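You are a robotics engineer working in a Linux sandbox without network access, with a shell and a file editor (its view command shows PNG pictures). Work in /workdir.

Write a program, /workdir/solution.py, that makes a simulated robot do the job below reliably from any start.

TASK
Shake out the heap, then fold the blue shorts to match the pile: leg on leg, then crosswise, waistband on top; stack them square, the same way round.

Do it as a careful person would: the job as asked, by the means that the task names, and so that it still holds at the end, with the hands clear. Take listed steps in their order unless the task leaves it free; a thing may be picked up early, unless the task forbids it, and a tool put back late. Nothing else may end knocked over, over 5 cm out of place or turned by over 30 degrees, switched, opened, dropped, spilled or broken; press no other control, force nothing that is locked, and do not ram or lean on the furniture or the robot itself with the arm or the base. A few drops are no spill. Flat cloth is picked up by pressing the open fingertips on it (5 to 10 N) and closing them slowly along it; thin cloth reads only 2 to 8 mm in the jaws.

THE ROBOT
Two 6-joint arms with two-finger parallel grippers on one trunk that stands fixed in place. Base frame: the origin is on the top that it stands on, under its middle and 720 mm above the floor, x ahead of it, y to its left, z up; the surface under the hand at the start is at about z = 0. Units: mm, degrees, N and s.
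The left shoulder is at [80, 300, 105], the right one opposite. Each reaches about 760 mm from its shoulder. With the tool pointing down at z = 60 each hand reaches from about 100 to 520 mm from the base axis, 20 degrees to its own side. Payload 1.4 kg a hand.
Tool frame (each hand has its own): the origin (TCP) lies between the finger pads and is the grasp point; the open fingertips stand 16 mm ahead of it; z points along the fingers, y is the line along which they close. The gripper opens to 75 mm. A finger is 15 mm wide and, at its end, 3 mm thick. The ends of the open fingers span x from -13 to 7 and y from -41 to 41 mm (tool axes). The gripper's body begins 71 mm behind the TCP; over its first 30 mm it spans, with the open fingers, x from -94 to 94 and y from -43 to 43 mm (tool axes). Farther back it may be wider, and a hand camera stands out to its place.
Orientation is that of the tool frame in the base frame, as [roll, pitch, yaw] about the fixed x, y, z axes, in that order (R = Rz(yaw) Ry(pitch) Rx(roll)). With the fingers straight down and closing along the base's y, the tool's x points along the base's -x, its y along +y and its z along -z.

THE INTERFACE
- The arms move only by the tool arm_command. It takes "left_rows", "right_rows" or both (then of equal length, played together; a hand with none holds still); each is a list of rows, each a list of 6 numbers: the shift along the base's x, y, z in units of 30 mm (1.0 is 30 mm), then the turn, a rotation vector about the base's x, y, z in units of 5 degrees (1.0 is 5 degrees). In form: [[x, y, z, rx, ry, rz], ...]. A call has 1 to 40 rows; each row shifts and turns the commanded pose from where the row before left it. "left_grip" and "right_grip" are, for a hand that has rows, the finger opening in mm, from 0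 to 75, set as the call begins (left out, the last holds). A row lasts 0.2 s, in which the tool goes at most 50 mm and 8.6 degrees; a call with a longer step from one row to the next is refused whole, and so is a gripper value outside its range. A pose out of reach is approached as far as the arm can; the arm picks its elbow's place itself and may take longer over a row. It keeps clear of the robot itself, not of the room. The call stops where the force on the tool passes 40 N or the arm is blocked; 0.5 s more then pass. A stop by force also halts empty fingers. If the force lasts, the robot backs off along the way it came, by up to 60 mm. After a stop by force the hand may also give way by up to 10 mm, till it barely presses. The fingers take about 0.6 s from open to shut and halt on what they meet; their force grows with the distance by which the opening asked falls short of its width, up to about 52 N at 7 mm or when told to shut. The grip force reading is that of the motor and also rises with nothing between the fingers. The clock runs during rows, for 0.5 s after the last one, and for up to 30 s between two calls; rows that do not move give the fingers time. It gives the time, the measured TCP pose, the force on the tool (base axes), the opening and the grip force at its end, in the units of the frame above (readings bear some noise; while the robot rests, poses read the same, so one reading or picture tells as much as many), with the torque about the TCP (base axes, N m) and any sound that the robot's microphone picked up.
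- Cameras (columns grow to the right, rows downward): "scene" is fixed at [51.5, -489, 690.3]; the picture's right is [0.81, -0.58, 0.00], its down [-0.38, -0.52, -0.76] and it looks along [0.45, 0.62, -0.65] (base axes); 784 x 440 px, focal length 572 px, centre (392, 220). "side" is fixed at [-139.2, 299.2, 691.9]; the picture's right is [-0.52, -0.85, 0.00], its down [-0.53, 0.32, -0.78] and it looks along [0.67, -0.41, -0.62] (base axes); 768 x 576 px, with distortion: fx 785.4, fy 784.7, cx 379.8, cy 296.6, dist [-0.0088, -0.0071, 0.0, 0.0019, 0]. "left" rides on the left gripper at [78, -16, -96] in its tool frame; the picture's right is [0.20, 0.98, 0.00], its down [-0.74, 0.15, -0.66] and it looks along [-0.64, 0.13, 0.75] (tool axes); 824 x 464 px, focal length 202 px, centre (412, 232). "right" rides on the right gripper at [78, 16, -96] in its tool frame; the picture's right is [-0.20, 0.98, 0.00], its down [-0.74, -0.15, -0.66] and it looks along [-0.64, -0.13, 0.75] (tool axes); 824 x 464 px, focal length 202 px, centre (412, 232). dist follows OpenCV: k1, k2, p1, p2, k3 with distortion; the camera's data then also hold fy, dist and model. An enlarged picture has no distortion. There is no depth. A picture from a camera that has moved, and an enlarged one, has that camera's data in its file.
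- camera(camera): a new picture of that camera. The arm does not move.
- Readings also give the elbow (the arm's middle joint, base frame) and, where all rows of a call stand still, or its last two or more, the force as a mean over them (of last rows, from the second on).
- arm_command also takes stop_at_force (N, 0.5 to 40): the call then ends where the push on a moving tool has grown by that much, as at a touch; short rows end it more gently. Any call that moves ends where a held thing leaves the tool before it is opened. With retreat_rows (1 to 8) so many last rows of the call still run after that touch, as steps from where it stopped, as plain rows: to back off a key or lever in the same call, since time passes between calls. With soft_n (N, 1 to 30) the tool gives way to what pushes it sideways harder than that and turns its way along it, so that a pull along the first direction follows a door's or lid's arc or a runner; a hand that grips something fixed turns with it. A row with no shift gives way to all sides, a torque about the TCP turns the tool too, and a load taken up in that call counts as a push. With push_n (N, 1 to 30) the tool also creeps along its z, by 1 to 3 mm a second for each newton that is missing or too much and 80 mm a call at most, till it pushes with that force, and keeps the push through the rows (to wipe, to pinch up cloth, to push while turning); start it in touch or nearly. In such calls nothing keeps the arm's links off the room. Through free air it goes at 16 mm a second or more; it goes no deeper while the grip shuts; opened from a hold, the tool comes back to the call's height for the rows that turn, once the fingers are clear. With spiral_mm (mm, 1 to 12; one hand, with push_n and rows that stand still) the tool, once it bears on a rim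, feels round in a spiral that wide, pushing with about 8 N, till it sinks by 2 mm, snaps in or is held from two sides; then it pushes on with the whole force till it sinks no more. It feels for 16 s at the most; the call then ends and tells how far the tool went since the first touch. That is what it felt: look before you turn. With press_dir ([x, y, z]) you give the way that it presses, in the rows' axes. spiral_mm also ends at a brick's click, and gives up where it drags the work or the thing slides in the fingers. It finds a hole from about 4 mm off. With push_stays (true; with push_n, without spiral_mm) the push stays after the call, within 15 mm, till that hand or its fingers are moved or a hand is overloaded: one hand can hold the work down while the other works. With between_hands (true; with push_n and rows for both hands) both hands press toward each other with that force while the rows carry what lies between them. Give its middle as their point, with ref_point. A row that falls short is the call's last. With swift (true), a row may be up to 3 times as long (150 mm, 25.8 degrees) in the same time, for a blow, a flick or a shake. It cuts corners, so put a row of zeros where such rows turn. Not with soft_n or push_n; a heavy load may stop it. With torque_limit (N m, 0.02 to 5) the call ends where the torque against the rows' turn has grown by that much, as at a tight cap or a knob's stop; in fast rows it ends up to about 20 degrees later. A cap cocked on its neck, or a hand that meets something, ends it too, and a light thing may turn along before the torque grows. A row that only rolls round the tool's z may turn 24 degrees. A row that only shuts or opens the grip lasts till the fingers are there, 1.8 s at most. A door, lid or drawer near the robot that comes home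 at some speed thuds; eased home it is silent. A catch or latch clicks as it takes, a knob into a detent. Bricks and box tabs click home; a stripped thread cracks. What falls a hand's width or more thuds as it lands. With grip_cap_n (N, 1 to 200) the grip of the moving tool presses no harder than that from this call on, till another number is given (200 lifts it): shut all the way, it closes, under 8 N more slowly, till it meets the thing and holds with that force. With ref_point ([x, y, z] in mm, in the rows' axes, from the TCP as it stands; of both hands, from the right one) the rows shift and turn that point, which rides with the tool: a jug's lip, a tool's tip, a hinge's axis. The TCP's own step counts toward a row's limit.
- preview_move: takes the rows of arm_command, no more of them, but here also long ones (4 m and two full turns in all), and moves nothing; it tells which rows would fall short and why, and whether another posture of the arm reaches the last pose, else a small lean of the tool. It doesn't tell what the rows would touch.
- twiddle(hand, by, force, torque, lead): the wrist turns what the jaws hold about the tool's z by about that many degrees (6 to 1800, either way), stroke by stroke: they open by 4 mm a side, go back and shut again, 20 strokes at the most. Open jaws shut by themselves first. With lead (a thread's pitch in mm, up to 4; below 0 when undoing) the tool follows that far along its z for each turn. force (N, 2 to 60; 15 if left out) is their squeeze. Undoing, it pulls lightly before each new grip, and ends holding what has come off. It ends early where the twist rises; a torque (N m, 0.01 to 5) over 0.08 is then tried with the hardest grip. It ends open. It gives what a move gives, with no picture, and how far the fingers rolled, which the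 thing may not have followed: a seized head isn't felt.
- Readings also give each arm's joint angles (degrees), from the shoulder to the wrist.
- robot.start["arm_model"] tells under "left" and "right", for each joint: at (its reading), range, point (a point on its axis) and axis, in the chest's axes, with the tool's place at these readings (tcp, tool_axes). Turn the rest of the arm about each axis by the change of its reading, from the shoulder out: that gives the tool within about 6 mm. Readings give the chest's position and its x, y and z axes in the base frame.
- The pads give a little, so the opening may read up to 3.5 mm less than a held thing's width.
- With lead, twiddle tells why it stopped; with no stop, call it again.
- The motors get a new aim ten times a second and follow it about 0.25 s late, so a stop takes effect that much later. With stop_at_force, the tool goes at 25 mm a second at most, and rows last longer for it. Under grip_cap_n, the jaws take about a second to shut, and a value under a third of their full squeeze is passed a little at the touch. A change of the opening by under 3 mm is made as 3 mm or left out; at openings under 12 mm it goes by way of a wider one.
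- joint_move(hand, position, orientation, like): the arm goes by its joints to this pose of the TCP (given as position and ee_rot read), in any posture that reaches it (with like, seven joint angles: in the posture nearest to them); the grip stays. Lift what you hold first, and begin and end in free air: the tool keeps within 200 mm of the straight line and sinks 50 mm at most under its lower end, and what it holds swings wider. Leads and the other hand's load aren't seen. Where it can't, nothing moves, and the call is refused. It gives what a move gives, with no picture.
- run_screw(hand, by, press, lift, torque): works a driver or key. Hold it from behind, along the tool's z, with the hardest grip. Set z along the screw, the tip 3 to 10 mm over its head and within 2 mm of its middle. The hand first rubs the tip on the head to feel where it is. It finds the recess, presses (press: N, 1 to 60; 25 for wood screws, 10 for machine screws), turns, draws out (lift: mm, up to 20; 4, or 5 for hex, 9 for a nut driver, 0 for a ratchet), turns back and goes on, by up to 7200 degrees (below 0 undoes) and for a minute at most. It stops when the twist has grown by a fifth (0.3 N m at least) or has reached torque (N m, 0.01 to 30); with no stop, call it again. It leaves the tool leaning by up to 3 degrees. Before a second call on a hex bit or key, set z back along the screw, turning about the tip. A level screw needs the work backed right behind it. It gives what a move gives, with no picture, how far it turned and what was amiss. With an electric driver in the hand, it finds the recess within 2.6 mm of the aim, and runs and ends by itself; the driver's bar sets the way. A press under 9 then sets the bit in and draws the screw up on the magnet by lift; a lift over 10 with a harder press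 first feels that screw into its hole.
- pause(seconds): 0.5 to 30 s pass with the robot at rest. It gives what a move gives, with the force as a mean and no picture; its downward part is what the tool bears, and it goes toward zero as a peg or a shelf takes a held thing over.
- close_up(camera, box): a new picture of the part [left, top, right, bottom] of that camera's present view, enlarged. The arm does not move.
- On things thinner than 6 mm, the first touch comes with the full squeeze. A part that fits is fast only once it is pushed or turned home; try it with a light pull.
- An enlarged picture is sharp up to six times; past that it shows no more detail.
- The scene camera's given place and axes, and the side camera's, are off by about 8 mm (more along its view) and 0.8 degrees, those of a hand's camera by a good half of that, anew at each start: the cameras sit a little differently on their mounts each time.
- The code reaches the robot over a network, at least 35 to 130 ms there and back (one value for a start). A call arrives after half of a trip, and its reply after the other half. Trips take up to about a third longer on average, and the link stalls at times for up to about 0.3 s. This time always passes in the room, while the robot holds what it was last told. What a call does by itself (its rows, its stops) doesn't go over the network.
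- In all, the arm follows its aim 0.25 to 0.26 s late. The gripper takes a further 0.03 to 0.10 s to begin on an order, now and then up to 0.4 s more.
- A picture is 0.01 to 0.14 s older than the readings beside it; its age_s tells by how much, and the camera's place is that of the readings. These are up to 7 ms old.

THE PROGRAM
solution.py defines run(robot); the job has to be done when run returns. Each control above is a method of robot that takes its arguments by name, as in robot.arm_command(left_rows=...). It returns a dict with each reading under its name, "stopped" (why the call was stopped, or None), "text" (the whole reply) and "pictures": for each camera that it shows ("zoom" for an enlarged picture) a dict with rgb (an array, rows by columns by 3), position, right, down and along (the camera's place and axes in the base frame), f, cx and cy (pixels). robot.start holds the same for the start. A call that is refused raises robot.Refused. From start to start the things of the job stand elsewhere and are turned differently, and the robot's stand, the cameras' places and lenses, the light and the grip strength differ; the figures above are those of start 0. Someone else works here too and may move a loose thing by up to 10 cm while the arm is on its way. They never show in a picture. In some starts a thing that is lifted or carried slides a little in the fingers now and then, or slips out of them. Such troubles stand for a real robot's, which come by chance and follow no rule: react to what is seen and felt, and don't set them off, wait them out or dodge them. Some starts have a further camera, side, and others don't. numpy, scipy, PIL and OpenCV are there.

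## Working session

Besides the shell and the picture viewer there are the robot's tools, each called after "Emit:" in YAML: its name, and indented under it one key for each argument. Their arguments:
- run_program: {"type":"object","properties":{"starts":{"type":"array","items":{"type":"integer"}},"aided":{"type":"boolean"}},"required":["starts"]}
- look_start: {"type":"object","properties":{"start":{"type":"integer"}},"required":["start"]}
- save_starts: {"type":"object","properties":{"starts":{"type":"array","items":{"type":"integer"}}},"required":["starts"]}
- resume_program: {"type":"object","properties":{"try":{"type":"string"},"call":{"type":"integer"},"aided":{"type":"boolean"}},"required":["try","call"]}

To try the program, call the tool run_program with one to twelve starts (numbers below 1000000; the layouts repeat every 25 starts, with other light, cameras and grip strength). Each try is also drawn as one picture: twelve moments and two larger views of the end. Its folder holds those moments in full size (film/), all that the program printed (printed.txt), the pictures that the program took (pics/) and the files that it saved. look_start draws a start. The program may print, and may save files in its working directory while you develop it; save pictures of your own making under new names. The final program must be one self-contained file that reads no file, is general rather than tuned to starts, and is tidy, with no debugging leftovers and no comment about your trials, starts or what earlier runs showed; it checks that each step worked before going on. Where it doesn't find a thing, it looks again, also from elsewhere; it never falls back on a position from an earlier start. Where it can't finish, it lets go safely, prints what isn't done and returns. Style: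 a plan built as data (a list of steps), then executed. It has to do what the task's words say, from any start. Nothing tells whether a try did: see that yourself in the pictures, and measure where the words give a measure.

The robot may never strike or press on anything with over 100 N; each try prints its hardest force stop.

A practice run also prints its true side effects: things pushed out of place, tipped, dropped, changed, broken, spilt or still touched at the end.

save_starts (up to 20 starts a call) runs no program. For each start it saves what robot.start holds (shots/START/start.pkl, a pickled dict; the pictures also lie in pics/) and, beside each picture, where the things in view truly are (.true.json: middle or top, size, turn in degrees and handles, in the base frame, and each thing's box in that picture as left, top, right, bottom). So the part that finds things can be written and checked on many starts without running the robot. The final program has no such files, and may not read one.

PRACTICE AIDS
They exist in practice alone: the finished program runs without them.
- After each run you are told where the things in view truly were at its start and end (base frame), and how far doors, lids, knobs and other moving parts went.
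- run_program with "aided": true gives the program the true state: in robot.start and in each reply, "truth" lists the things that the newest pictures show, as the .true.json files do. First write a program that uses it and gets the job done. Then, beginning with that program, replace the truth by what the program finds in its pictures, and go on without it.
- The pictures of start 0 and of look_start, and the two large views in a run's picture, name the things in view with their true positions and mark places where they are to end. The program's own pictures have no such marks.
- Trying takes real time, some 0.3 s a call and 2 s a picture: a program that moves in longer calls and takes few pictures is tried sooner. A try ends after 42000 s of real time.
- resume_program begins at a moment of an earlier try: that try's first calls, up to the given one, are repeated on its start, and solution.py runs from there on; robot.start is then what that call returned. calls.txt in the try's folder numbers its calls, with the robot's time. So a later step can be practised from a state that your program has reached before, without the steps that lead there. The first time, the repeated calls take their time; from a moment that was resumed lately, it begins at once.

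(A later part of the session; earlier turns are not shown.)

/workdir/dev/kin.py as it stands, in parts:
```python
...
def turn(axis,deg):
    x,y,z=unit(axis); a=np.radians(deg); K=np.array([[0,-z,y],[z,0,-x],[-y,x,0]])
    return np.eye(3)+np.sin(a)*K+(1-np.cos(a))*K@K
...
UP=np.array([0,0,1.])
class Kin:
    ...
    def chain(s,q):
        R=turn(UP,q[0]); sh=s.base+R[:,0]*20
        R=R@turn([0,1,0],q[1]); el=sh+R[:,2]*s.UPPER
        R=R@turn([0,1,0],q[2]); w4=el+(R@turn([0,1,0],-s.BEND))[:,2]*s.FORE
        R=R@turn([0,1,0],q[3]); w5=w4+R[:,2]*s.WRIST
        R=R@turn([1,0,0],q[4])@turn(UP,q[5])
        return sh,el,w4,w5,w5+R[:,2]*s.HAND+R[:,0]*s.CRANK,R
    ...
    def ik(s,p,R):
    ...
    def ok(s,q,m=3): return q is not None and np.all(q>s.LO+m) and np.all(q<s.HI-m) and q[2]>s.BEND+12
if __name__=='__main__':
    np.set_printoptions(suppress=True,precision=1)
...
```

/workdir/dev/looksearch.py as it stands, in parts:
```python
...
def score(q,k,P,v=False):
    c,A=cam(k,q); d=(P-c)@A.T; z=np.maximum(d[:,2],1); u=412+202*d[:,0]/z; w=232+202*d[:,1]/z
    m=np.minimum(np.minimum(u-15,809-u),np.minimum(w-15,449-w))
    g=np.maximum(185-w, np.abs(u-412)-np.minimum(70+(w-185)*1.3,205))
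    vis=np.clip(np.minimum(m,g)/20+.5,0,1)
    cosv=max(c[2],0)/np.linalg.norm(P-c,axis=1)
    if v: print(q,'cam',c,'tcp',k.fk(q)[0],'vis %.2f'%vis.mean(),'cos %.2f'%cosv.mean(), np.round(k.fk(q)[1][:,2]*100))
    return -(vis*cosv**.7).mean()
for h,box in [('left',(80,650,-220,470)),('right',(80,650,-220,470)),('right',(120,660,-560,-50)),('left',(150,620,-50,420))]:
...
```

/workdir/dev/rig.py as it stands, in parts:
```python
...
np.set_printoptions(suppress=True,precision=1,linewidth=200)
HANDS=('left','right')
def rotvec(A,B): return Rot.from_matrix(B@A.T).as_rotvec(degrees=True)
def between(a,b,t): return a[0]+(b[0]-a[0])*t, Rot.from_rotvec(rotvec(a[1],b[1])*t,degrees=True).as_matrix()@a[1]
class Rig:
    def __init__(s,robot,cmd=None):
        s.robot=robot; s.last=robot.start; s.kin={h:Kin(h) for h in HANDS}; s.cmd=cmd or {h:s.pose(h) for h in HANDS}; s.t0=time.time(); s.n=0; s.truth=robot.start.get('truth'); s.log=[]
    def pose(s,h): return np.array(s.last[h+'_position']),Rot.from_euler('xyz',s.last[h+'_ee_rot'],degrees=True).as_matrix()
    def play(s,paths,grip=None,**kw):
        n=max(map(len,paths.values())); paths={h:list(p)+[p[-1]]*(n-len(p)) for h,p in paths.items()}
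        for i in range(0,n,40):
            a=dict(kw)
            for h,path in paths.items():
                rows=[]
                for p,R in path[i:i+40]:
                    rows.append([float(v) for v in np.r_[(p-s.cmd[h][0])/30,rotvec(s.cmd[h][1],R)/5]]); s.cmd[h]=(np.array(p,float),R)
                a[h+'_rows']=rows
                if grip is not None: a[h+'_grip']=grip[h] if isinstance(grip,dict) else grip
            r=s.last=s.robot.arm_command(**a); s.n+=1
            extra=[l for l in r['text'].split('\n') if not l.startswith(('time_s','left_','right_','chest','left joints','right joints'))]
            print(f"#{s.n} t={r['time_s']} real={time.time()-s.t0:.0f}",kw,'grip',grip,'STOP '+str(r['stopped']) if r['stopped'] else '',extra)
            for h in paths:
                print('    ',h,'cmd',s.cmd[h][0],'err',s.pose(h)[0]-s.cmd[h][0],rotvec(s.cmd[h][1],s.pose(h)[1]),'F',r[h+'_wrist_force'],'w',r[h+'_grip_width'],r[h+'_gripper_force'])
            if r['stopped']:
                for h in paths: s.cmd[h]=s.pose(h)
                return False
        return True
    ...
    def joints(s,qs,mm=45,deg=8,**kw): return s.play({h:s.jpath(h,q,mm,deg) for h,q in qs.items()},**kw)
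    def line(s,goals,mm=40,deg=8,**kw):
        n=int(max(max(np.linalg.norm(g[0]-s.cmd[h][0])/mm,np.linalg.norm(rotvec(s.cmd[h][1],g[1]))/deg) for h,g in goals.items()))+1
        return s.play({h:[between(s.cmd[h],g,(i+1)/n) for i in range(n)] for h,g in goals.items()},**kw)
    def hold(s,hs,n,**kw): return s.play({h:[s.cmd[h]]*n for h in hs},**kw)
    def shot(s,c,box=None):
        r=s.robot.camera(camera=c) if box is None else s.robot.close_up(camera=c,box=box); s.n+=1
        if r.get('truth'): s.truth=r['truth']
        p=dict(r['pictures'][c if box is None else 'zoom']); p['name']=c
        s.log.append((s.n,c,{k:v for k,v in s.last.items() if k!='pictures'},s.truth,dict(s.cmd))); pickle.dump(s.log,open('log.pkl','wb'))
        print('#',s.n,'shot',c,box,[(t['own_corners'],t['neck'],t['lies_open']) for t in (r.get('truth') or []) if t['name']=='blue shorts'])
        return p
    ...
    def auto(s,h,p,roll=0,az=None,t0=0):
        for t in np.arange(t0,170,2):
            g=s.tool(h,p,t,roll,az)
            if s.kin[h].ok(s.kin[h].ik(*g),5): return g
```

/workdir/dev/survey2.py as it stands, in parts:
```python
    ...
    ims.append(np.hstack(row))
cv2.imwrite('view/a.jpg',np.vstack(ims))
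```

Emit:
run_program:
  starts: [25,13,22]
  aided: true

```text
start 25: the program ran to its end; ended at 19 s after 30 calls; force stops 0; side effects: none; picture: runs/004_start25/film.png
truly, at the start (base frame, mm): blue shorts middle [412.0, 127.0, 34.0], its own corners (two of the hem, then the upper outer ends) [[454.0, 108.0, 1.0], [472.0, 237.0, 1.0], [370.0, 257.0, 5.0], [314.0, 117.0, 2.0]], the middle of its top edge [407.0, 205.0, 1.0], 18% lying open; folded shorts middle [438.0, -299.0, 34.0], turned 93.0 degrees; folded shorts middle [457.0, -297.0, 18.0], turned 91.0 degrees; clothes board middle [443.0, -302.0, 5.0], turned 92.0 degrees
truly, at the end (base frame, mm): blue shorts middle [412.0, 127.0, 34.0], its own corners (two of the hem, then the upper outer ends) [[454.0, 108.0, 1.0], [472.0, 237.0, 1.0], [370.0, 257.0, 5.0], [314.0, 117.0, 2.0]], the middle of its top edge [407.0, 205.0, 1.0], 18% lying open
14.0, 117.0, 2.0]], [407.0, 205.0, 1.0], 0.18)]
# 16 shot right None [([[454.0, 108.0, 1.0], [472.0, 237.0, 1.0], [370.0, 257.0, 5.0], [314.0, 117.0, 2.0]], [407.0, 205.0, 1.0], 0.18)]
# 17 shot right [200, 0, 620, 236] [([[454.0, 108.0, 1.0], [472.0, 237.0, 1.0], [370.0, 257.0, 5.0], [314.0, 117.0, 2.0]], [407.0, 205.0, 1.0], 0.18)]
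# 18 shot left [200, 0, 620, 236] [([[454.0, 108.0, 1.0], [472.0, 237.0, 1.0], [370.0, 257.0, 5.0], [314.0, 117.0, 2.0]], [407.0, 205.0, 1.0], 0.18)]
# 19 shot scene None [([[454.0, 108.0, 1.0], [472.0, 237.0, 1.0], [370.0, 257.0, 5.0], [314.0, 117.0, 2.0]], [407.0, 205.0, 1.0], 0.18)]
# 20 shot side None [([[454.0, 108.0, 1.0], [472.0, 237.0, 1.0], [370.0, 257.0, 5.0], [314.0, 117.0, 2.0]], [407.0, 205.0, 1.0], 0.18)]
#21 t=12.8 real=40 {} grip None  ["left hand out of reach, approached as far as the arm can: row 1 (row 1: the arm can't take that pose from this posture; short by 17.0 mm and 5.0 degrees)"]
     left cmd [412. 127. 160.] err [-230.3   60.9  424.1] [-107.6  -12.3   62.3] F [-0.1, 0.8, 0.5] w 75.0 0.0
#22 t=14.8 real=44 {} grip None  []
     left cmd [412. 127.  45.] err [-224.1   68.5  422.6] [-96.5 -19.   79.5] F [0.0, -1.2, 0.6] w 75.0 0.0
# 23 shot left None [([[454.0, 108.0, 1.0], [472.0, 237.0, 1.0], [370.0, 257.0, 5.0], [314.0, 117.0, 2.0]], [407.0, 205.0, 1.0], 0.18)]
#24 t=16.6 real=47 {} grip 0  []
     left cmd [412. 127.  45.] err [-226.6   65.5  421.6] [-96.1 -18.2  78.4] F [-0.3, 0.5, -0.1] w 0.0 36.5
#25 t=17.8 real=50 {} grip None  []
     left cmd [412. 127. 160.] err [-231.4   58.   418.6] [-107.6  -11.9   62.3] F [-0.9, 0.7, -0.8] w 0.0 35.7
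#26 t=18.6 real=52 {} grip None  ["left hand out of reach, approached as far as the arm can: row 1 (row 1: the arm can't take that pose from this posture; short by 28.0 mm and 7.0 degrees)"]
     left cmd [350. 127. 650.] err [-167.5   62.   -64.8] [-82.1  56.8 -24.5] F [-0.2, 0.4, 0.8] w 0.0 36.1
# 27 shot scene None [([[454.0, 108.0, 1.0], [472.0, 237.0, 1.0], [370.0, 257.0, 5.0], [314.0, 117.0, 2.0]], [407.0, 205.0, 1.0], 0.18)]
# 28 shot side None [([[454.0, 108.0, 1.0], [472.0, 237.0, 1.0], [370.0, 257.0, 5.0], [314.0, 117.0, 2.0]], [407.0, 205.0, 1.0], 0.18)]
# 29 shot left None [([[454.0, 108.0, 1.0], [472.0, 237.0, 1.0], [370.0, 257.0, 5.0], [314.0, 117.0, 2.0]], [407.0, 205.0, 1.0], 0.18)]
# 30 shot right None [([[454.0, 108.0, 1.0], [472.0, 237.0, 1.0], [370.0, 257.0, 5.0], [314.0, 117.0, 2.0]], [407.0, 205.0, 1.0], 0.18)]
wall 1798696554.3506076

start 13: the program ran to its end; ended at 19 s after 30 calls; force stops 0; side effects: none; picture: runs/004_start13/film.png
truly, at the start (base frame, mm): blue shorts middle [255.0, 246.0, 34.0], its own corners (two of the hem, then the upper outer ends) [[297.0, 265.0, 1.0], [210.0, 362.0, 1.0], [129.0, 297.0, 5.0], [199.0, 165.0, 2.0]], the middle of its top edge [192.0, 292.0, 1.0], 18% lying open; folded shorts middle [510.0, -101.0, 34.0], turned 138.0 degrees; folded shorts middle [522.0, -87.0, 18.0], turned 136.0 degrees; clothes board middle [515.0, -100.0, 5.0], turned 137.0 degrees; table gas stove middle [566.0, -665.0, 50.0], turned -45.0 degrees
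truly, at the end (base frame, mm): blue shorts middle [255.0, 246.0, 34.0], its own corners (two of the hem, then the upper outer ends) [[297.0, 265.0, 1.0], [210.0, 362.0, 1.0], [129.0, 297.0, 5.0], [199.0, 165.0, 2.0]], the middle of its top edge [192.0, 292.0, 1.0], 18% lying open
, 5.0], [199.0, 165.0, 2.0]], [192.0, 292.0, 1.0], 0.18)]
# 16 shot right None [([[297.0, 265.0, 1.0], [210.0, 362.0, 1.0], [129.0, 297.0, 5.0], [199.0, 165.0, 2.0]], [192.0, 292.0, 1.0], 0.18)]
# 17 shot right [200, 0, 620, 236] [([[297.0, 265.0, 1.0], [210.0, 362.0, 1.0], [129.0, 297.0, 5.0], [199.0, 165.0, 2.0]], [192.0, 292.0, 1.0], 0.18)]
# 18 shot left [200, 0, 620, 236] [([[297.0, 265.0, 1.0], [210.0, 362.0, 1.0], [129.0, 297.0, 5.0], [199.0, 165.0, 2.0]], [192.0, 292.0, 1.0], 0.18)]
# 19 shot scene None [([[297.0, 265.0, 1.0], [210.0, 362.0, 1.0], [129.0, 297.0, 5.0], [199.0, 165.0, 2.0]], [192.0, 292.0, 1.0], 0.18)]
# 20 shot side None [([[297.0, 265.0, 1.0], [210.0, 362.0, 1.0], [129.0, 297.0, 5.0], [199.0, 165.0, 2.0]], [192.0, 292.0, 1.0], 0.18)]
#21 t=12.8 real=40 {} grip None  ["left hand out of reach, approached as far as the arm can: row 1 (row 1: the arm can't take that pose from this posture; short by 8.0 mm and 2.0 degrees)"]
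     left cmd [255. 246. 160.] err [-75.7 -62.8 418.7] [-101.4  -26.8   61.9] F [-0.1, -0.9, 1.2] w 75.1 0.0
#22 t=14.5 real=44 {} grip None  []
     left cmd [255. 246.  45.] err [-71.6 -58.  417.2] [-98.2 -30.3  64.7] F [0.3, -0.2, 1.2] w 75.1 0.1
# 23 shot left None [([[297.0, 265.0, 1.0], [210.0, 362.0, 1.0], [129.0, 297.0, 5.0], [199.0, 165.0, 2.0]], [192.0, 292.0, 1.0], 0.18)]
#24 t=16.4 real=47 {} grip 0  []
     left cmd [255. 246.  45.] err [-74.1 -60.1 417.1] [-98.5 -28.4  64.8] F [-0.4, -0.9, 1.1] w 0.0 39.1
#25 t=17.6 real=50 {} grip None  []
     left cmd [255. 246. 160.] err [-72.5 -58.5 414.2] [-101.9  -26.2   64.4] F [-0.2, -0.5, -0.5] w 0.0 39.1
#26 t=18.3 real=51 {} grip None  ["left hand out of reach, approached as far as the arm can: row 1 (row 1: the arm can't take that pose from this posture; short by 32.0 mm and 7.0 degrees)"]
     left cmd [350. 246. 650.] err [-167.4  -59.2  -78.7] [-92.5  44.3 -37.3] F [-0.6, 0.3, -0.7] w 0.0 38.9
# 27 shot scene None [([[297.0, 265.0, 1.0], [210.0, 362.0, 1.0], [129.0, 297.0, 5.0], [199.0, 165.0, 2.0]], [192.0, 292.0, 1.0], 0.18)]
# 28 shot side None [([[297.0, 265.0, 1.0], [210.0, 362.0, 1.0], [129.0, 297.0, 5.0], [199.0, 165.0, 2.0]], [192.0, 292.0, 1.0], 0.18)]
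# 29 shot left None [([[297.0, 265.0, 1.0], [210.0, 362.0, 1.0], [129.0, 297.0, 5.0], [199.0, 165.0, 2.0]], [192.0, 292.0, 1.0], 0.18)]
# 30 shot right None [([[297.0, 265.0, 1.0], [210.0, 362.0, 1.0], [129.0, 297.0, 5.0], [199.0, 165.0, 2.0]], [192.0, 292.0, 1.0], 0.18)]
wall 1798696554.4687617

start 22: the program ran to its end; ended at 19 s after 30 calls; force stops 0; side effects: none; picture: runs/004_start22/film.png
truly, at the start (base frame, mm): blue shorts middle [293.0, -215.0, 34.0], its own corners (two of the hem, then the upper outer ends) [[322.0, -252.0, 1.0], [396.0, -144.0, 1.0], [313.0, -81.0, 5.0], [201.0, -181.0, 2.0]], the middle of its top edge [324.0, -143.0, 1.0], 18% lying open
truly, at the end (base frame, mm): blue shorts middle [293.0, -215.0, 34.0], its own corners (two of the hem, then the upper outer ends) [[322.0, -252.0, 1.0], [396.0, -144.0, 1.0], [313.0, -81.0, 5.0], [201.0, -181.0, 2.0]], the middle of its top edge [324.0, -143.0, 1.0], 18% lying open
8)]
# 16 shot right None [([[322.0, -252.0, 1.0], [396.0, -144.0, 1.0], [313.0, -81.0, 5.0], [201.0, -181.0, 2.0]], [324.0, -143.0, 1.0], 0.18)]
# 17 shot right [200, 0, 620, 236] [([[322.0, -252.0, 1.0], [396.0, -144.0, 1.0], [313.0, -81.0, 5.0], [201.0, -181.0, 2.0]], [324.0, -143.0, 1.0], 0.18)]
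# 18 shot left [200, 0, 620, 236] [([[322.0, -252.0, 1.0], [396.0, -144.0, 1.0], [313.0, -81.0, 5.0], [201.0, -181.0, 2.0]], [324.0, -143.0, 1.0], 0.18)]
# 19 shot scene None [([[322.0, -252.0, 1.0], [396.0, -144.0, 1.0], [313.0, -81.0, 5.0], [201.0, -181.0, 2.0]], [324.0, -143.0, 1.0], 0.18)]
# 20 shot side None [([[322.0, -252.0, 1.0], [396.0, -144.0, 1.0], [313.0, -81.0, 5.0], [201.0, -181.0, 2.0]], [324.0, -143.0, 1.0], 0.18)]
#21 t=13.1 real=41 {} grip None  ['right hand out of reach, approached as far as the arm can: row 6 (row 6: joint 4 at its end (1 is at the shoulder); short by 17.0 mm and 7.0 degrees)']
     right cmd [ 293. -215.  160.] err [ -76.2 -101.3  384.8] [-59.4 -75.7  95.2] F [0.1, -0.3, -0.5] w 75.0 0.0
#22 t=14.8 real=45 {} grip None  []
     right cmd [ 293. -215.   45.] err [-75.3 -98.5 379.9] [-56.9 -71.8 100.9] F [-0.6, 0.0, 0.5] w 75.0 0.0
# 23 shot right None [([[322.0, -252.0, 1.0], [396.0, -144.0, 1.0], [313.0, -81.0, 5.0], [201.0, -181.0, 2.0]], [324.0, -143.0, 1.0], 0.18)]
#24 t=16.6 real=49 {} grip 0  []
     right cmd [ 293. -215.   45.] err [-74.7 -97.9 380.9] [-56.8 -72.1 100. ] F [-0.5, 0.7, -0.4] w 0.0 38.2
#25 t=17.8 real=52 {} grip None  []
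     right cmd [ 293. -215.  160.] err [ -75.8 -102.1  387. ] [-58.1 -76.4  92.4] F [0.8, 0.3, -1.2] w 0.0 38.5
#26 t=18.8 real=54 {} grip None  ['right hand out of reach, approached as far as the arm can: row 2 (row 2: joint 4 at its end (1 is at the shoulder); short by 32.0 mm and 7.0 degrees)']
     right cmd [ 350. -215.  650.] err [-112.3  -87.8  -94.4] [-116.3  -28.1  -12.2] F [-0.4, -0.3, 0.6] w 0.0 37.5
# 27 shot scene None [([[322.0, -252.0, 1.0], [396.0, -144.0, 1.0], [313.0, -81.0, 5.0], [201.0, -181.0, 2.0]], [324.0, -143.0, 1.0], 0.18)]
# 28 shot side None [([[322.0, -252.0, 1.0], [396.0, -144.0, 1.0], [313.0, -81.0, 5.0], [201.0, -181.0, 2.0]], [324.0, -143.0, 1.0], 0.18)]
# 29 shot left None [([[322.0, -252.0, 1.0], [396.0, -144.0, 1.0], [313.0, -81.0, 5.0], [201.0, -181.0, 2.0]], [324.0, -143.0, 1.0], 0.18)]
# 30 shot right None [([[322.0, -252.0, 1.0], [396.0, -144.0, 1.0], [313.0, -81.0, 5.0], [201.0, -181.0, 2.0]], [324.0, -143.0, 1.0], 0.18)]
wall 1798696556.532411
```

```bash
cd /workdir; ls runs; grep wall runs/*/printed.txt
```

```text
003_start0
004_start13
004_start22
004_start25
runs/004_start13/printed.txt:wall 1798696499.9627266
runs/004_start13/printed.txt:wall 1798696554.4687617
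runs/004_start22/printed.txt:wall 1798696499.6763859
runs/004_start22/printed.txt:wall 1798696556.532411
runs/004_start25/printed.txt:wall 1798696499.7455742
runs/004_start25/printed.txt:wall 1798696554.3506076
```

```bash
cd /workdir; grep -v shot runs/004_start25/printed.txt | head -18 | cut -c1-330;  grep -v shot runs/004_start22/printed.txt | head -18 | cut -c1-330; python3 -c "
import pickle
for n,c,l,t,cmd in pickle.load(open('runs/004_start25/log.pkl','rb'))[:10:2]: print(n,l['left_joint angles'],l['right_joint angles'])"
```

```text
wall 1798696499.7455742
#1 t=1.4 real=2 {} grip None  []
     left cmd [362.8 300.  254.1] err [ 3.3 -4.4 -3.8] [-0.8  0.4 -0.1] F [-1.5, -0.2, -0.9] w 75.0 0.1
     right cmd [ 362.8 -300.   254.1] err [-2.9  2.7  3. ] [ 0.8  0.4 -0. ] F [-0.1, 0.9, 2.7] w 75.0 0.1
#4 t=5.3 real=12 {} grip None  []
     left cmd [175.9 211.1 501.8] err [5.2 0.2 0.2] [-0.3 -0.1  0.7] F [0.4, 0.4, -1.0] w 75.0 0.1
     right cmd [ 155.8 -359.1  519.3] err [3.2 1.2 0.7] [ 1.  -0.3  0.6] F [0.1, -0.5, 0.2] w 75.0 0.1
#7 t=7.0 real=18 {} grip None  ['right hand out of reach, approached as far as the arm can: row 4 (row 4: joint 6 at its end (1 is at the shoulder); short by 27.0 mm and 7.0 degrees)']
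     left cmd [166.6 621.4 514.3] err [  11.2 -420.8   62.2] [-50.6 -11.7 -86.9] F [0.3, 0.4, 0.0] w 75.0 0.0
     right cmd [ 277.3 -332.8  467.8] err [-107.1   -7.   125.9] [-38.2 -32.5  -2.9] F [-0.2, -0.2, -2.2] w 75.0 0.1
#8 t=8.2 real=21 {} grip None  ["left hand out of reach, approached as far as the arm can: row 1 (row 1: the arm can't take that pose from this posture; short by 7.0 mm and 2.0 degrees)"]
     left cmd [270.  434.3 317.8] err [ -86.8 -240.9  253.1] [ 45.4 -60.4 -50.9] F [-0.5, -0.4, 1.6] w 75.0 0.1
     right cmd [ 277.3 -332.8  467.8] err [-106.4   -6.8  126.2] [-38.4 -32.5  -2.9] F [-0.1, 0.3, -1.7] w 75.0 0.1
#11 t=9.4 real=27 {} grip None  ["left hand out of reach, approached as far as the arm can: row 1 (row 1: the arm can't take that pose from this posture; short by 9.0 mm and 6.0 degrees)"]
     left cmd [181.9 346.9 500. ] err [  -2.1 -152.8   74. ] [153.4 -47.8 -19.1] F [-0.4, -0.3, -1.5] w 75.0 0.0
     right cmd [ 414.8 -294.7  408.2] err [-239.9  -45.7  187. ] [109.   16.5 -51.4] F [1.2, -0.5, -2.0] w 75.0 0.1
#14 t=11.2 real=33 {} grip None  ["left hand out of reach, approached as far as the arm can: row 1 (row 1: the arm can't take that pose from this posture; short by 15.0 mm and 4.0 degrees)"]
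     left cmd [414.8 294.7 408.2] err [-233.9 -106.4  179.3] [ 11.7 -54.9   4.3] F [0.7, -0.5, 1.8] w 75.0 0.0
wall 1798696499.6763859
#1 t=1.4 real=3 {} grip None  []
     left cmd [362.8 300.  254.1] err [ 0.6 -3.  -0.1] [-0.5 -0.9  0. ] F [-1.1, -0.7, 1.0] w 75.0 0.1
     right cmd [ 362.8 -300.   254.1] err [-1.7  4.6  3. ] [ 1.   0.3 -0.2] F [-0.2, -0.1, 1.3] w 75.0 0.0
#4 t=5.1 real=11 {} grip None  []
     left cmd [175.9 211.1 501.8] err [ 2.6 -3.3  2.6] [ 0.8 -0.9 -0.9] F [-1.0, -0.8, 0.2] w 75.0 0.1
     right cmd [ 155.8 -359.1  519.3] err [ 2.7 -2.8  0.4] [ 2.3 -0.6 -1. ] F [0.6, -1.3, -0.4] w 75.0 0.1
#7 t=6.9 real=18 {} grip None  ['right hand out of reach, approached as far as the arm can: row 4 (row 4: joint 6 at its end (1 is at the shoulder); short by 25.0 mm and 7.0 degrees)']
     left cmd [166.6 621.4 514.3] err [   9.1 -422.    65.8] [-51.1 -12.4 -87.9] F [0.6, 0.4, 1.0] w 75.0 0.0
     right cmd [ 277.3 -332.8  467.8] err [-108.4   -8.2  127.7] [-37.2 -32.8  -3.9] F [-1.1, -0.1, -1.5] w 75.0 0.0
#8 t=7.8 real=20 {} grip None  ["left hand out of reach, approached as far as the arm can: row 1 (row 1: the arm can't take that pose from this posture; short by 7.0 mm and 2.0 degrees)"]
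     left cmd [270.  434.3 317.8] err [ -90.9 -244.8  253.3] [ 44.3 -60.8 -53. ] F [0.2, -0.5, 1.4] w 75.0 0.1
     right cmd [ 277.3 -332.8  467.8] err [-108.4   -8.   128.2] [-37.2 -32.9  -3.9] F [-0.5, 0.4, -1.3] w 75.0 0.0
#11 t=9.0 real=26 {} grip None  ["left hand out of reach, approached as far as the arm can: row 1 (row 1: the arm can't take that pose from this posture; short by 9.0 mm and 6.0 degrees)"]
     left cmd [181.9 346.9 500. ] err [  -1.8 -157.1   73.3] [153.6 -48.  -20. ] F [-0.9, 1.1, 0.8] w 75.0 0.0
     right cmd [ 414.8 -294.7  408.2] err [-242.7  -44.5  189.7] [108.7  15.4 -51. ] F [1.2, -1.6, -1.7] w 75.0 0.1
#14 t=10.8 real=32 {} grip None  ["left hand out of reach, approached as far as the arm can: row 1 (row 1: the arm can't take that pose from this posture; short by 14.0 mm and 4.0 degrees)"]
     left cmd [414.8 294.7 408.2] err [-232.5 -106.1  177.5] [ 12.5 -54.5   4.4] F [-0.6, -0.5, 1.0] w 75.0 0.1
2 [0.4, 0.7, 0.0, 75.2, 79.5, 89.4, 0.6] [0.0, 0.2, 0.0, 73.9, 81.3, 89.3, 0.4]
5 [20.3, -35.0, 0.0, 59.0, 81.9, 91.0, 87.6] [2.9, -41.8, 0.0, 60.2, 82.4, 97.1, -103.9]
9 [53.9, -43.5, 0.0, 76.1, 51.0, 116.9, 101.2] [12.4, -41.3, 0.0, 60.3, 66.0, 98.1, -116.7]
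12 [73.3, -44.0, 0.0, 76.1, 49.6, 134.0, 99.1] [3.1, -39.7, 0.0, 59.0, 65.8, 92.0, -110.8]
15 [100.2, -46.4, 0.0, 83.1, 27.8, 158.5, 79.4] [15.5, -39.2, 0.0, 56.6, 67.6, 109.4, -111.7]
```

```bash
cd /workdir; python3 - <<'E'
import re
s=open('dev/looksearch.py').read()
s=s.replace("    return -(vis*cosv**.7).mean()","    rad=(k.chain(q)[3]-k.base)@turn(UP,q[0])[:,0]\n    return -(vis*cosv**.7).mean()+max(0,70-rad)*.01")
open('dev/looksearch.py','w').write(s)
s=open('dev/rig.py').read()
s=s.replace("HANDS=('left','right')","HANDS=('left','right')\nimport builtins,re\ndef log(*a):\n    with open('log.txt','a') as f: builtins.print(*a,file=f)")
s=s.replace(" print("," log(")
s=s.replace("            if r['stopped']:\n","            if r['stopped'] or 'out of reach' in r['text']:\n")
open('dev/rig.py','w').write(s)
E
python3 dev/looksearch.py
```

```text
left (80, 650, -220, 470) [ 34. -19.  56.  82.  26. 101.] cam [181. 479. 500.] tcp [283. 410. 476.] vis 0.64 cos 0.75 [ 90.   8. -44.]
left (80, 650, -220, 470) [  66.  -17.   90.   83.   36. -108.] cam [275. 459. 447.] tcp [280. 471. 323.] vis 0.78 cos 0.75 [ 67.   6. -74.]
right (80, 650, -220, 470) [-16.   5.  51.  81. -46. 102.] cam [ 353. -246.  554.] tcp [ 413. -244.  445.] vis 0.79 cos 0.79 [ 65.  56. -51.]
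right (80, 650, -220, 470) [-23. -11.  48.  83. -39. -94.] cam [ 263. -443.  486.] tcp [ 336. -342.  483.] vis 0.86 cos 0.64 [ 87.  31. -39.]
right (120, 660, -560, -50) [  4. -16.  44.  83.  -0.  88.] cam [ 198. -168.  564.] tcp [ 288. -241.  518.] vis 0.69 cos 0.87 [ 94.   6. -35.]
right (120, 660, -560, -50) [ -14.  -18.   48.   83.   -5. -109.] cam [ 183. -450.  563.] tcp [ 281. -385.  520.] vis 0.71 cos 0.87 [ 92. -15. -37.]
left (150, 620, -50, 420) [ 25. -22.  56.  83.  25. 106.] cam [194. 450. 518.] tcp [282. 366. 489.] vis 0.84 cos 0.82 [ 91.  -5. -40.]
left (150, 620, -50, 420) [-24. -21.  53.  83.  -4. -87.] cam [146. 132. 535.] tcp [251. 178. 486.] vis 0.77 cos 0.87 [ 85. -31. -42.]
```

```bash
cd /workdir; cat > solution.py <<'E'
import sys; sys.path.insert(0,'/workdir/dev')
from rig import *
def run(robot):
    r=Rig(robot)
    sh=[t for t in r.truth if t['name']=='blue shorts'][0]
    r.joints({'left':[0,0,75,80,0,0],'right':[0,0,75,80,0,0]})
    r.shot('left'); r.shot('right')
    for ql,qr in [([25,-22,56,83,25,106],[-14,-18,48,83,-5,-109]),([23,-11,48,83,39,94],[-23,-11,48,83,-39,-94]),([-24,-21,53,83,-4,-87],[4,-16,44,83,0,88]),([26,5,61,82,54,-93],[-26,5,61,82,-54,93]),([66,-17,90,83,36,-108],[-70,-10,80,83,-36,105])]:
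        assert r.joints({'left':ql,'right':qr})
        r.shot('left'); r.shot('right')
    r.shot('right',[200,0,620,236]); r.shot('left',[200,0,620,236]); r.shot('scene'); r.shot('side')
    c=np.array(sh['centre']); h='left' if c[1]>0 else 'right'
    g=r.auto(h,[c[0],c[1],160]); assert r.joints({h:r.kin[h].ik(*g)})
    r.line({h:r.auto(h,[c[0],c[1],45])},mm=20)
    r.shot(h)
    r.hold([h],4,grip=0)
    r.line({h:r.auto(h,[c[0],c[1],160])})
    g=r.auto(h,[400,c[1],650]); r.joints({h:r.kin[h].ik(*g),'right':[-23,-11,48,83,-60,-94]})
    r.shot('scene'); r.shot('side'); r.shot('left'); r.shot('right')
E
cat > dev/sheet.py <<'E'
import sys,glob,cv2,numpy as np,os
def sheet(files,cols,w,out='view/a.jpg'):
    ims=[]
    for f in files:
        im=cv2.imread(f) if isinstance(f,str) else f
        h=int(w*.6) if len({(cv2.imread(g) if isinstance(g,str) else g).shape for g in files[:6]})>1 else int(w*im.shape[0]/im.shape[1]) if not ims else ims[0].shape[0]
        s=min(w/im.shape[1],h/im.shape[0]); r=cv2.resize(im,None,fx=s,fy=s,interpolation=cv2.INTER_AREA)[:h,:w]; c=np.zeros((h,w,3),np.uint8); c[:r.shape[0],:r.shape[1]]=r
        if isinstance(f,str): cv2.putText(c,(f.split('/')[1].split('_')[-1][5:]+' ' if f.startswith('runs') else '')+os.path.basename(f)[:-4],(3,15),0,.5,(0,0,255),2)
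        ims.append(c)
    while len(ims)%cols: ims.append(ims[0]*0)
    cv2.imwrite(out,np.vstack([np.hstack(ims[i:i+cols]) for i in range(0,len(ims),cols)]))
if __name__=='__main__': sheet(sys.argv[3:],int(sys.argv[1]),int(sys.argv[2]))
E
```

```text
(no output)
```

Emit:
run_program:
  starts: [25,15]
  aided: true

```text
start 25: the program ran to its end; ended at 36 s after 32 calls; force stops 0; side effects: guest short pants is still touched; picture: runs/005_start25/film.png
truly, at the start (base frame, mm): blue shorts middle [412.0, 127.0, 34.0], its own corners (two of the hem, then the upper outer ends) [[454.0, 108.0, 1.0], [472.0, 237.0, 1.0], [370.0, 257.0, 5.0], [314.0, 117.0, 2.0]], the middle of its top edge [407.0, 205.0, 1.0], 18% lying open; folded shorts middle [438.0, -299.0, 34.0], turned 93.0 degrees; folded shorts middle [457.0, -297.0, 18.0], turned 91.0 degrees; clothes board middle [443.0, -302.0, 5.0], turned 92.0 degrees
truly, at the end (base frame, mm): blue shorts middle [434.0, 96.0, 489.0], its own corners (two of the hem, then the upper outer ends) [[421.0, 29.0, 243.0], [520.0, 164.0, 489.0], [520.0, 96.0, 504.0], [490.0, 95.0, 288.0]], the middle of its top edge [472.0, 130.0, 429.0], 11% lying open

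start 15: the program ran to its end; ended at 38 s after 32 calls; force stops 0; side effects: guest short pants is still touched; picture: runs/005_start15/film.png
truly, at the start (base frame, mm): blue shorts middle [388.0, 185.0, 34.0], its own corners (two of the hem, then the upper outer ends) [[435.0, 182.0, 1.0], [406.0, 309.0, 1.0], [304.0, 292.0, 5.0], [300.0, 142.0, 2.0]], the middle of its top edge [357.0, 257.0, 1.0], 18% lying open; folded shorts middle [334.0, -343.0, 34.0], turned 92.0 degrees; folded shorts middle [354.0, -340.0, 18.0], turned 89.0 degrees; clothes board middle [339.0, -347.0, 5.0], turned 90.0 degrees
truly, at the end (base frame, mm): blue shorts middle [442.0, 158.0, 574.0], its own corners (two of the hem, then the upper outer ends) [[500.0, 144.0, 362.0], [471.0, 282.0, 512.0], [457.0, 223.0, 505.0], [429.0, 136.0, 465.0]], the middle of its top edge [462.0, 210.0, 558.0], 11% lying open
```

```bash
cd /workdir; tail -18 runs/005_start25/log.txt | cut -c1-220; python3 dev/sheet.py 4 480 $(ls runs/005_start25/pics/*.png | tail -20)
```

```text
# 21 shot scene None [([[454.0, 108.0, 1.0], [472.0, 237.0, 1.0], [370.0, 257.0, 5.0], [314.0, 117.0, 2.0]], [407.0, 205.0, 1.0], 0.18)]
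# 22 shot side None [([[454.0, 108.0, 1.0], [472.0, 237.0, 1.0], [370.0, 257.0, 5.0], [314.0, 117.0, 2.0]], [407.0, 205.0, 1.0], 0.18)]
#23 t=22.9 real=64 {} grip None  []
     left cmd [412. 127. 160.] err [-7.7  1.3  2.6] [-0.9  1.3  1.8] F [-2.5, 1.8, -2.1] w 75.0 0.1
#24 t=24.7 real=81 {} grip None  []
     left cmd [412. 127.  45.] err [-0.7 -0.6 17.5] [-1.2 -1.   0.7] F [0.4, -1.5, 4.1] w 75.0 0.1
# 25 shot left None [([[454.0, 108.0, 1.0], [472.0, 238.0, 1.0], [369.0, 257.0, 6.0], [314.0, 117.0, 2.0]], [408.0, 206.0, 1.0], 0.18)]
#26 t=27.7 real=152 {} grip 0  []
     left cmd [412. 127.  45.] err [ 1.9 -0.2 16.1] [-0.8 -1.6  0.7] F [0.4, 0.5, 4.3] w 8.5 45.7
#27 t=28.8 real=180 {} grip None  []
     left cmd [412. 127. 160.] err [  7.8  -2.1 -16.6] [0.3 0.6 0.8] F [0.4, 0.1, -0.7] w 8.1 43.6
#28 t=36.0 real=311 {} grip None  []
     left cmd [400. 127. 650.] err [ 16.7  -4.9 -31. ] [2.5 6.1 0.3] F [0.0, 0.0, -0.4] w 8.0 43.0
     right cmd [ 328.3 -281.3  501.1] err [ 5.7 -6.  -9.7] [ 1.9  3.2 -1.9] F [0.6, -0.1, -1.1] w 75.0 0.1
# 29 shot scene None [([[416.0, 26.0, 243.0], [520.0, 163.0, 489.0], [520.0, 95.0, 504.0], [488.0, 92.0, 288.0]], [471.0, 129.0, 429.0], 0.11)]
# 30 shot side None [([[418.0, 27.0, 243.0], [520.0, 163.0, 489.0], [520.0, 95.0, 504.0], [489.0, 92.0, 288.0]], [471.0, 129.0, 429.0], 0.11)]
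# 31 shot left None [([[419.0, 28.0, 243.0], [520.0, 164.0, 489.0], [520.0, 95.0, 504.0], [489.0, 93.0, 288.0]], [472.0, 129.0, 429.0], 0.11)]
# 32 shot right None [([[420.0, 29.0, 243.0], [520.0, 164.0, 489.0], [520.0, 96.0, 504.0], [490.0, 95.0, 288.0]], [472.0, 130.0, 429.0], 0.11)]
```

View /workdir/view/a.jpg

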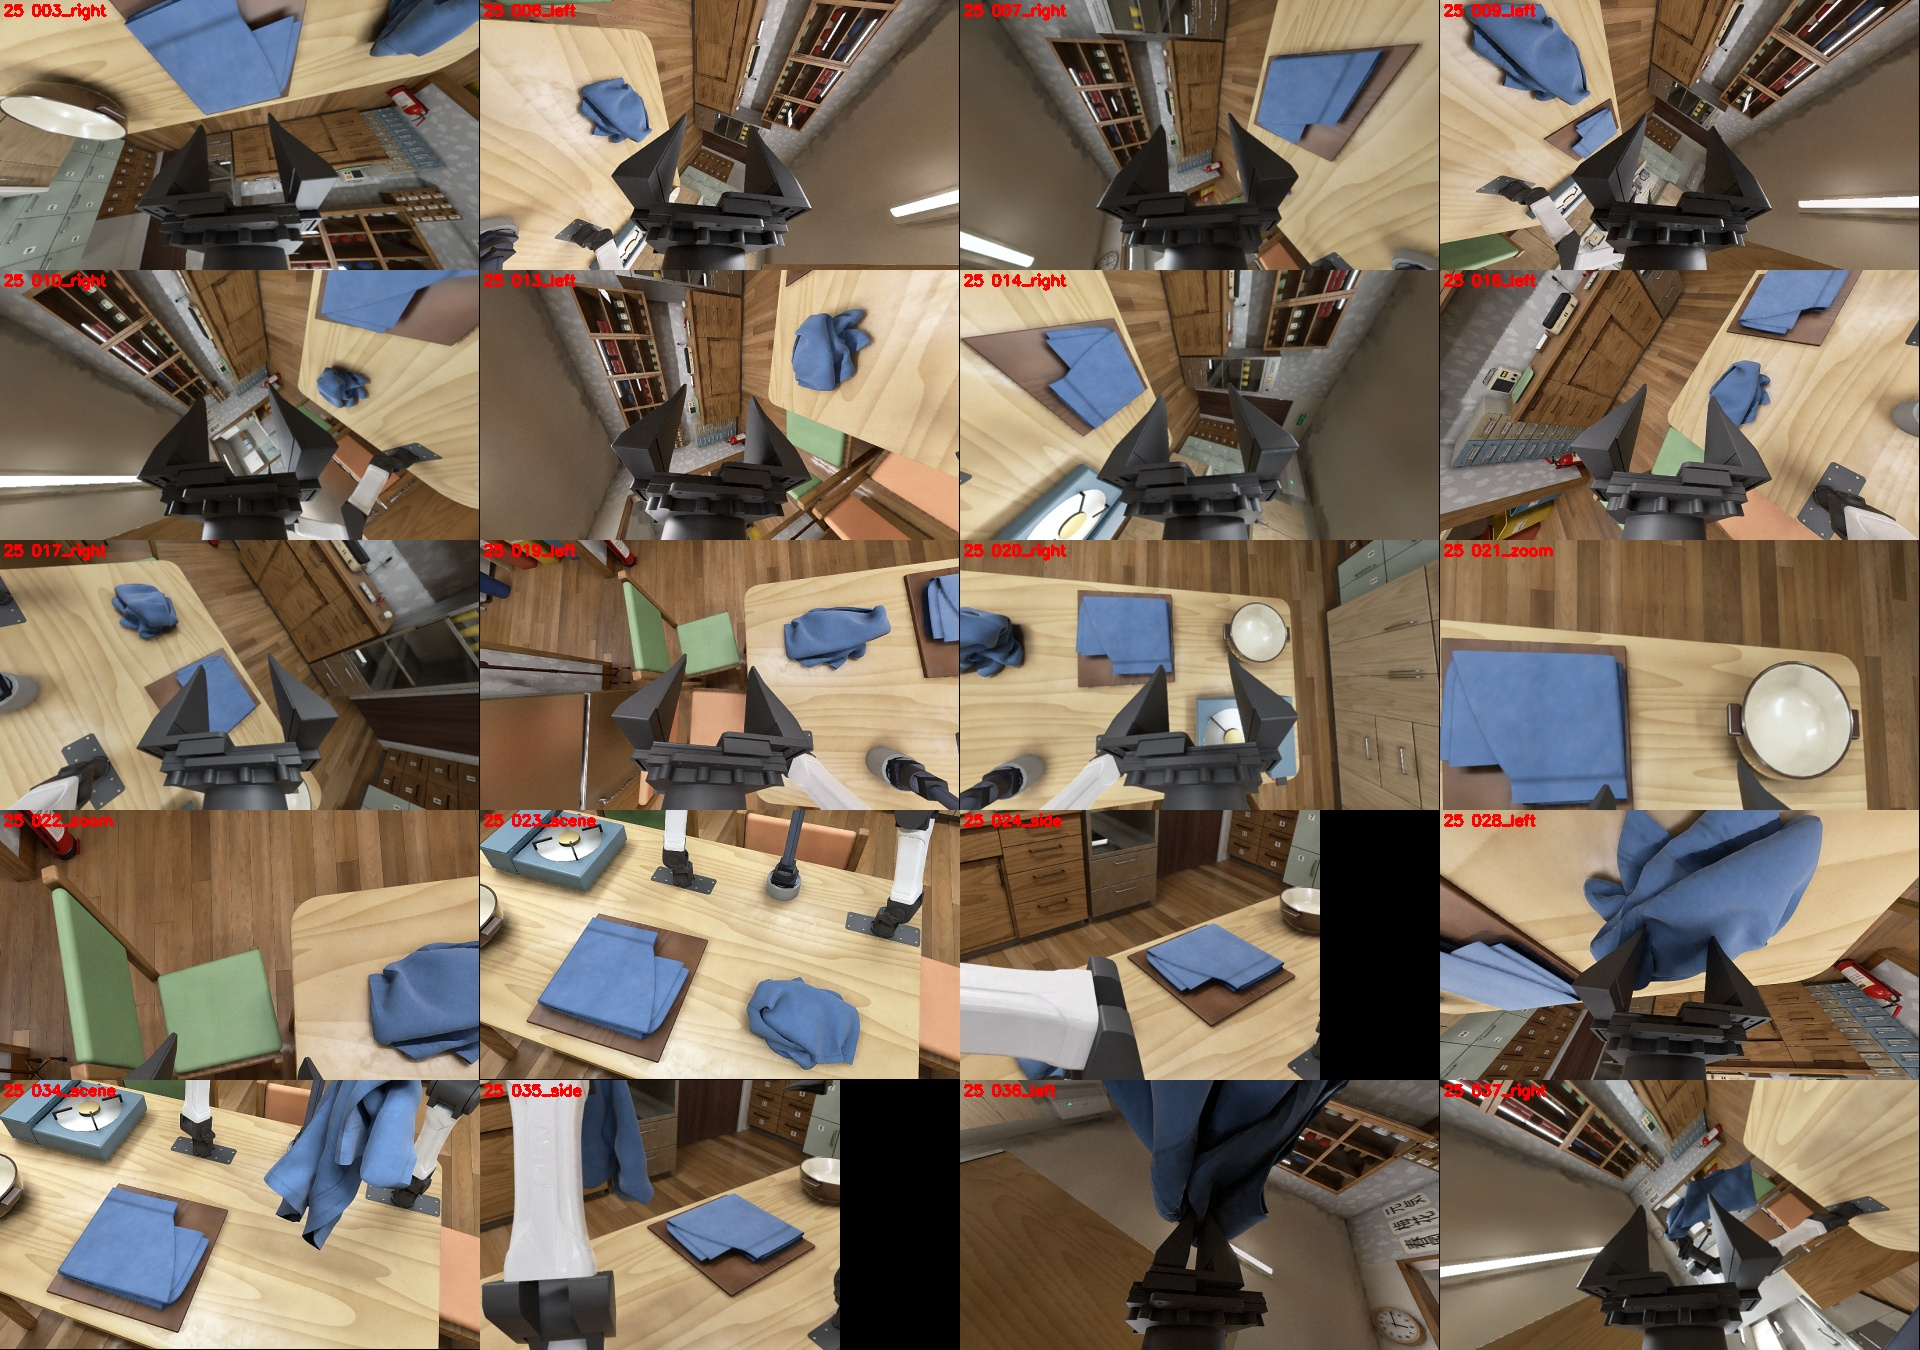

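```bash
cd /workdir; cat > dev/vis.py <<'E'
import json,cv2,numpy as np,glob,pickle
def load(f):
    p=json.load(open(f[:-4]+'.json')); p={k:np.array(v) if isinstance(v,list) else v for k,v in p.items()}; p['rgb']=cv2.imread(f)[:,:,::-1].copy(); return p
def proj(p,P):
    d=(np.asarray(P,float)-p['position'])@np.array([p['right'],p['down'],p['along']]).T
    z=np.maximum(d[...,2],1e-3); return np.stack([p['cx']+p['f']*d[...,0]/z,p['cy']+p.get('fy',p['f'])*d[...,1]/z],-1)
def ortho(p,x0,x1,y0,y1,z=0,mm=1):
    X,Y=np.meshgrid(np.arange(x1,x0,-mm),np.arange(y1,y0,-mm),indexing='ij')
    uv=proj(p,np.stack([X,Y,X*0+z],-1)).astype(np.float32)
    return cv2.remap(p['rgb'],uv[...,0],uv[...,1],cv2.INTER_CUBIC)[:,:,::-1].copy()
def grid(im,x1,y1,mm,step=100):
    for x in range(-1000,1000,step):
        r=int((x1-x)/mm); c=int((y1-x)/mm)
        cv2.line(im,(0,r),(im.shape[1],r),(0,255,255),1); cv2.line(im,(c,0),(c,im.shape[0]),(0,255,255),1)
        cv2.putText(im,str(x),(0,r-2),0,.4,(0,0,255)); cv2.putText(im,str(x),(c+2,10),0,.4,(0,0,255))
    return im
E
python3 - <<'E'
import sys; sys.path.insert(0,'dev')
from vis import *
d='runs/005_start25/pics/'
a=[grid(ortho(load(d+f),230,660,-520,-80,40,.7),660,-80,.7) for f in ['021_zoom.png','023_scene.png','007_right.png']]
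top=np.hstack(a)
b=cv2.resize(cv2.imread(d+'034_scene.png')[:290,400:720],None,fx=2,fy=2,interpolation=cv2.INTER_CUBIC)
c=cv2.resize(cv2.imread(d+'028_left.png'),(1030,580))
bot=np.hstack([b,c]); bot=np.pad(bot,((0,0),(0,top.shape[1]-bot.shape[1]),(0,0)))
cv2.imwrite('view/a.jpg',np.vstack([top,bot]))
import mujoco; print(mujoco.__version__)
E
```

```text
3.10.0
```

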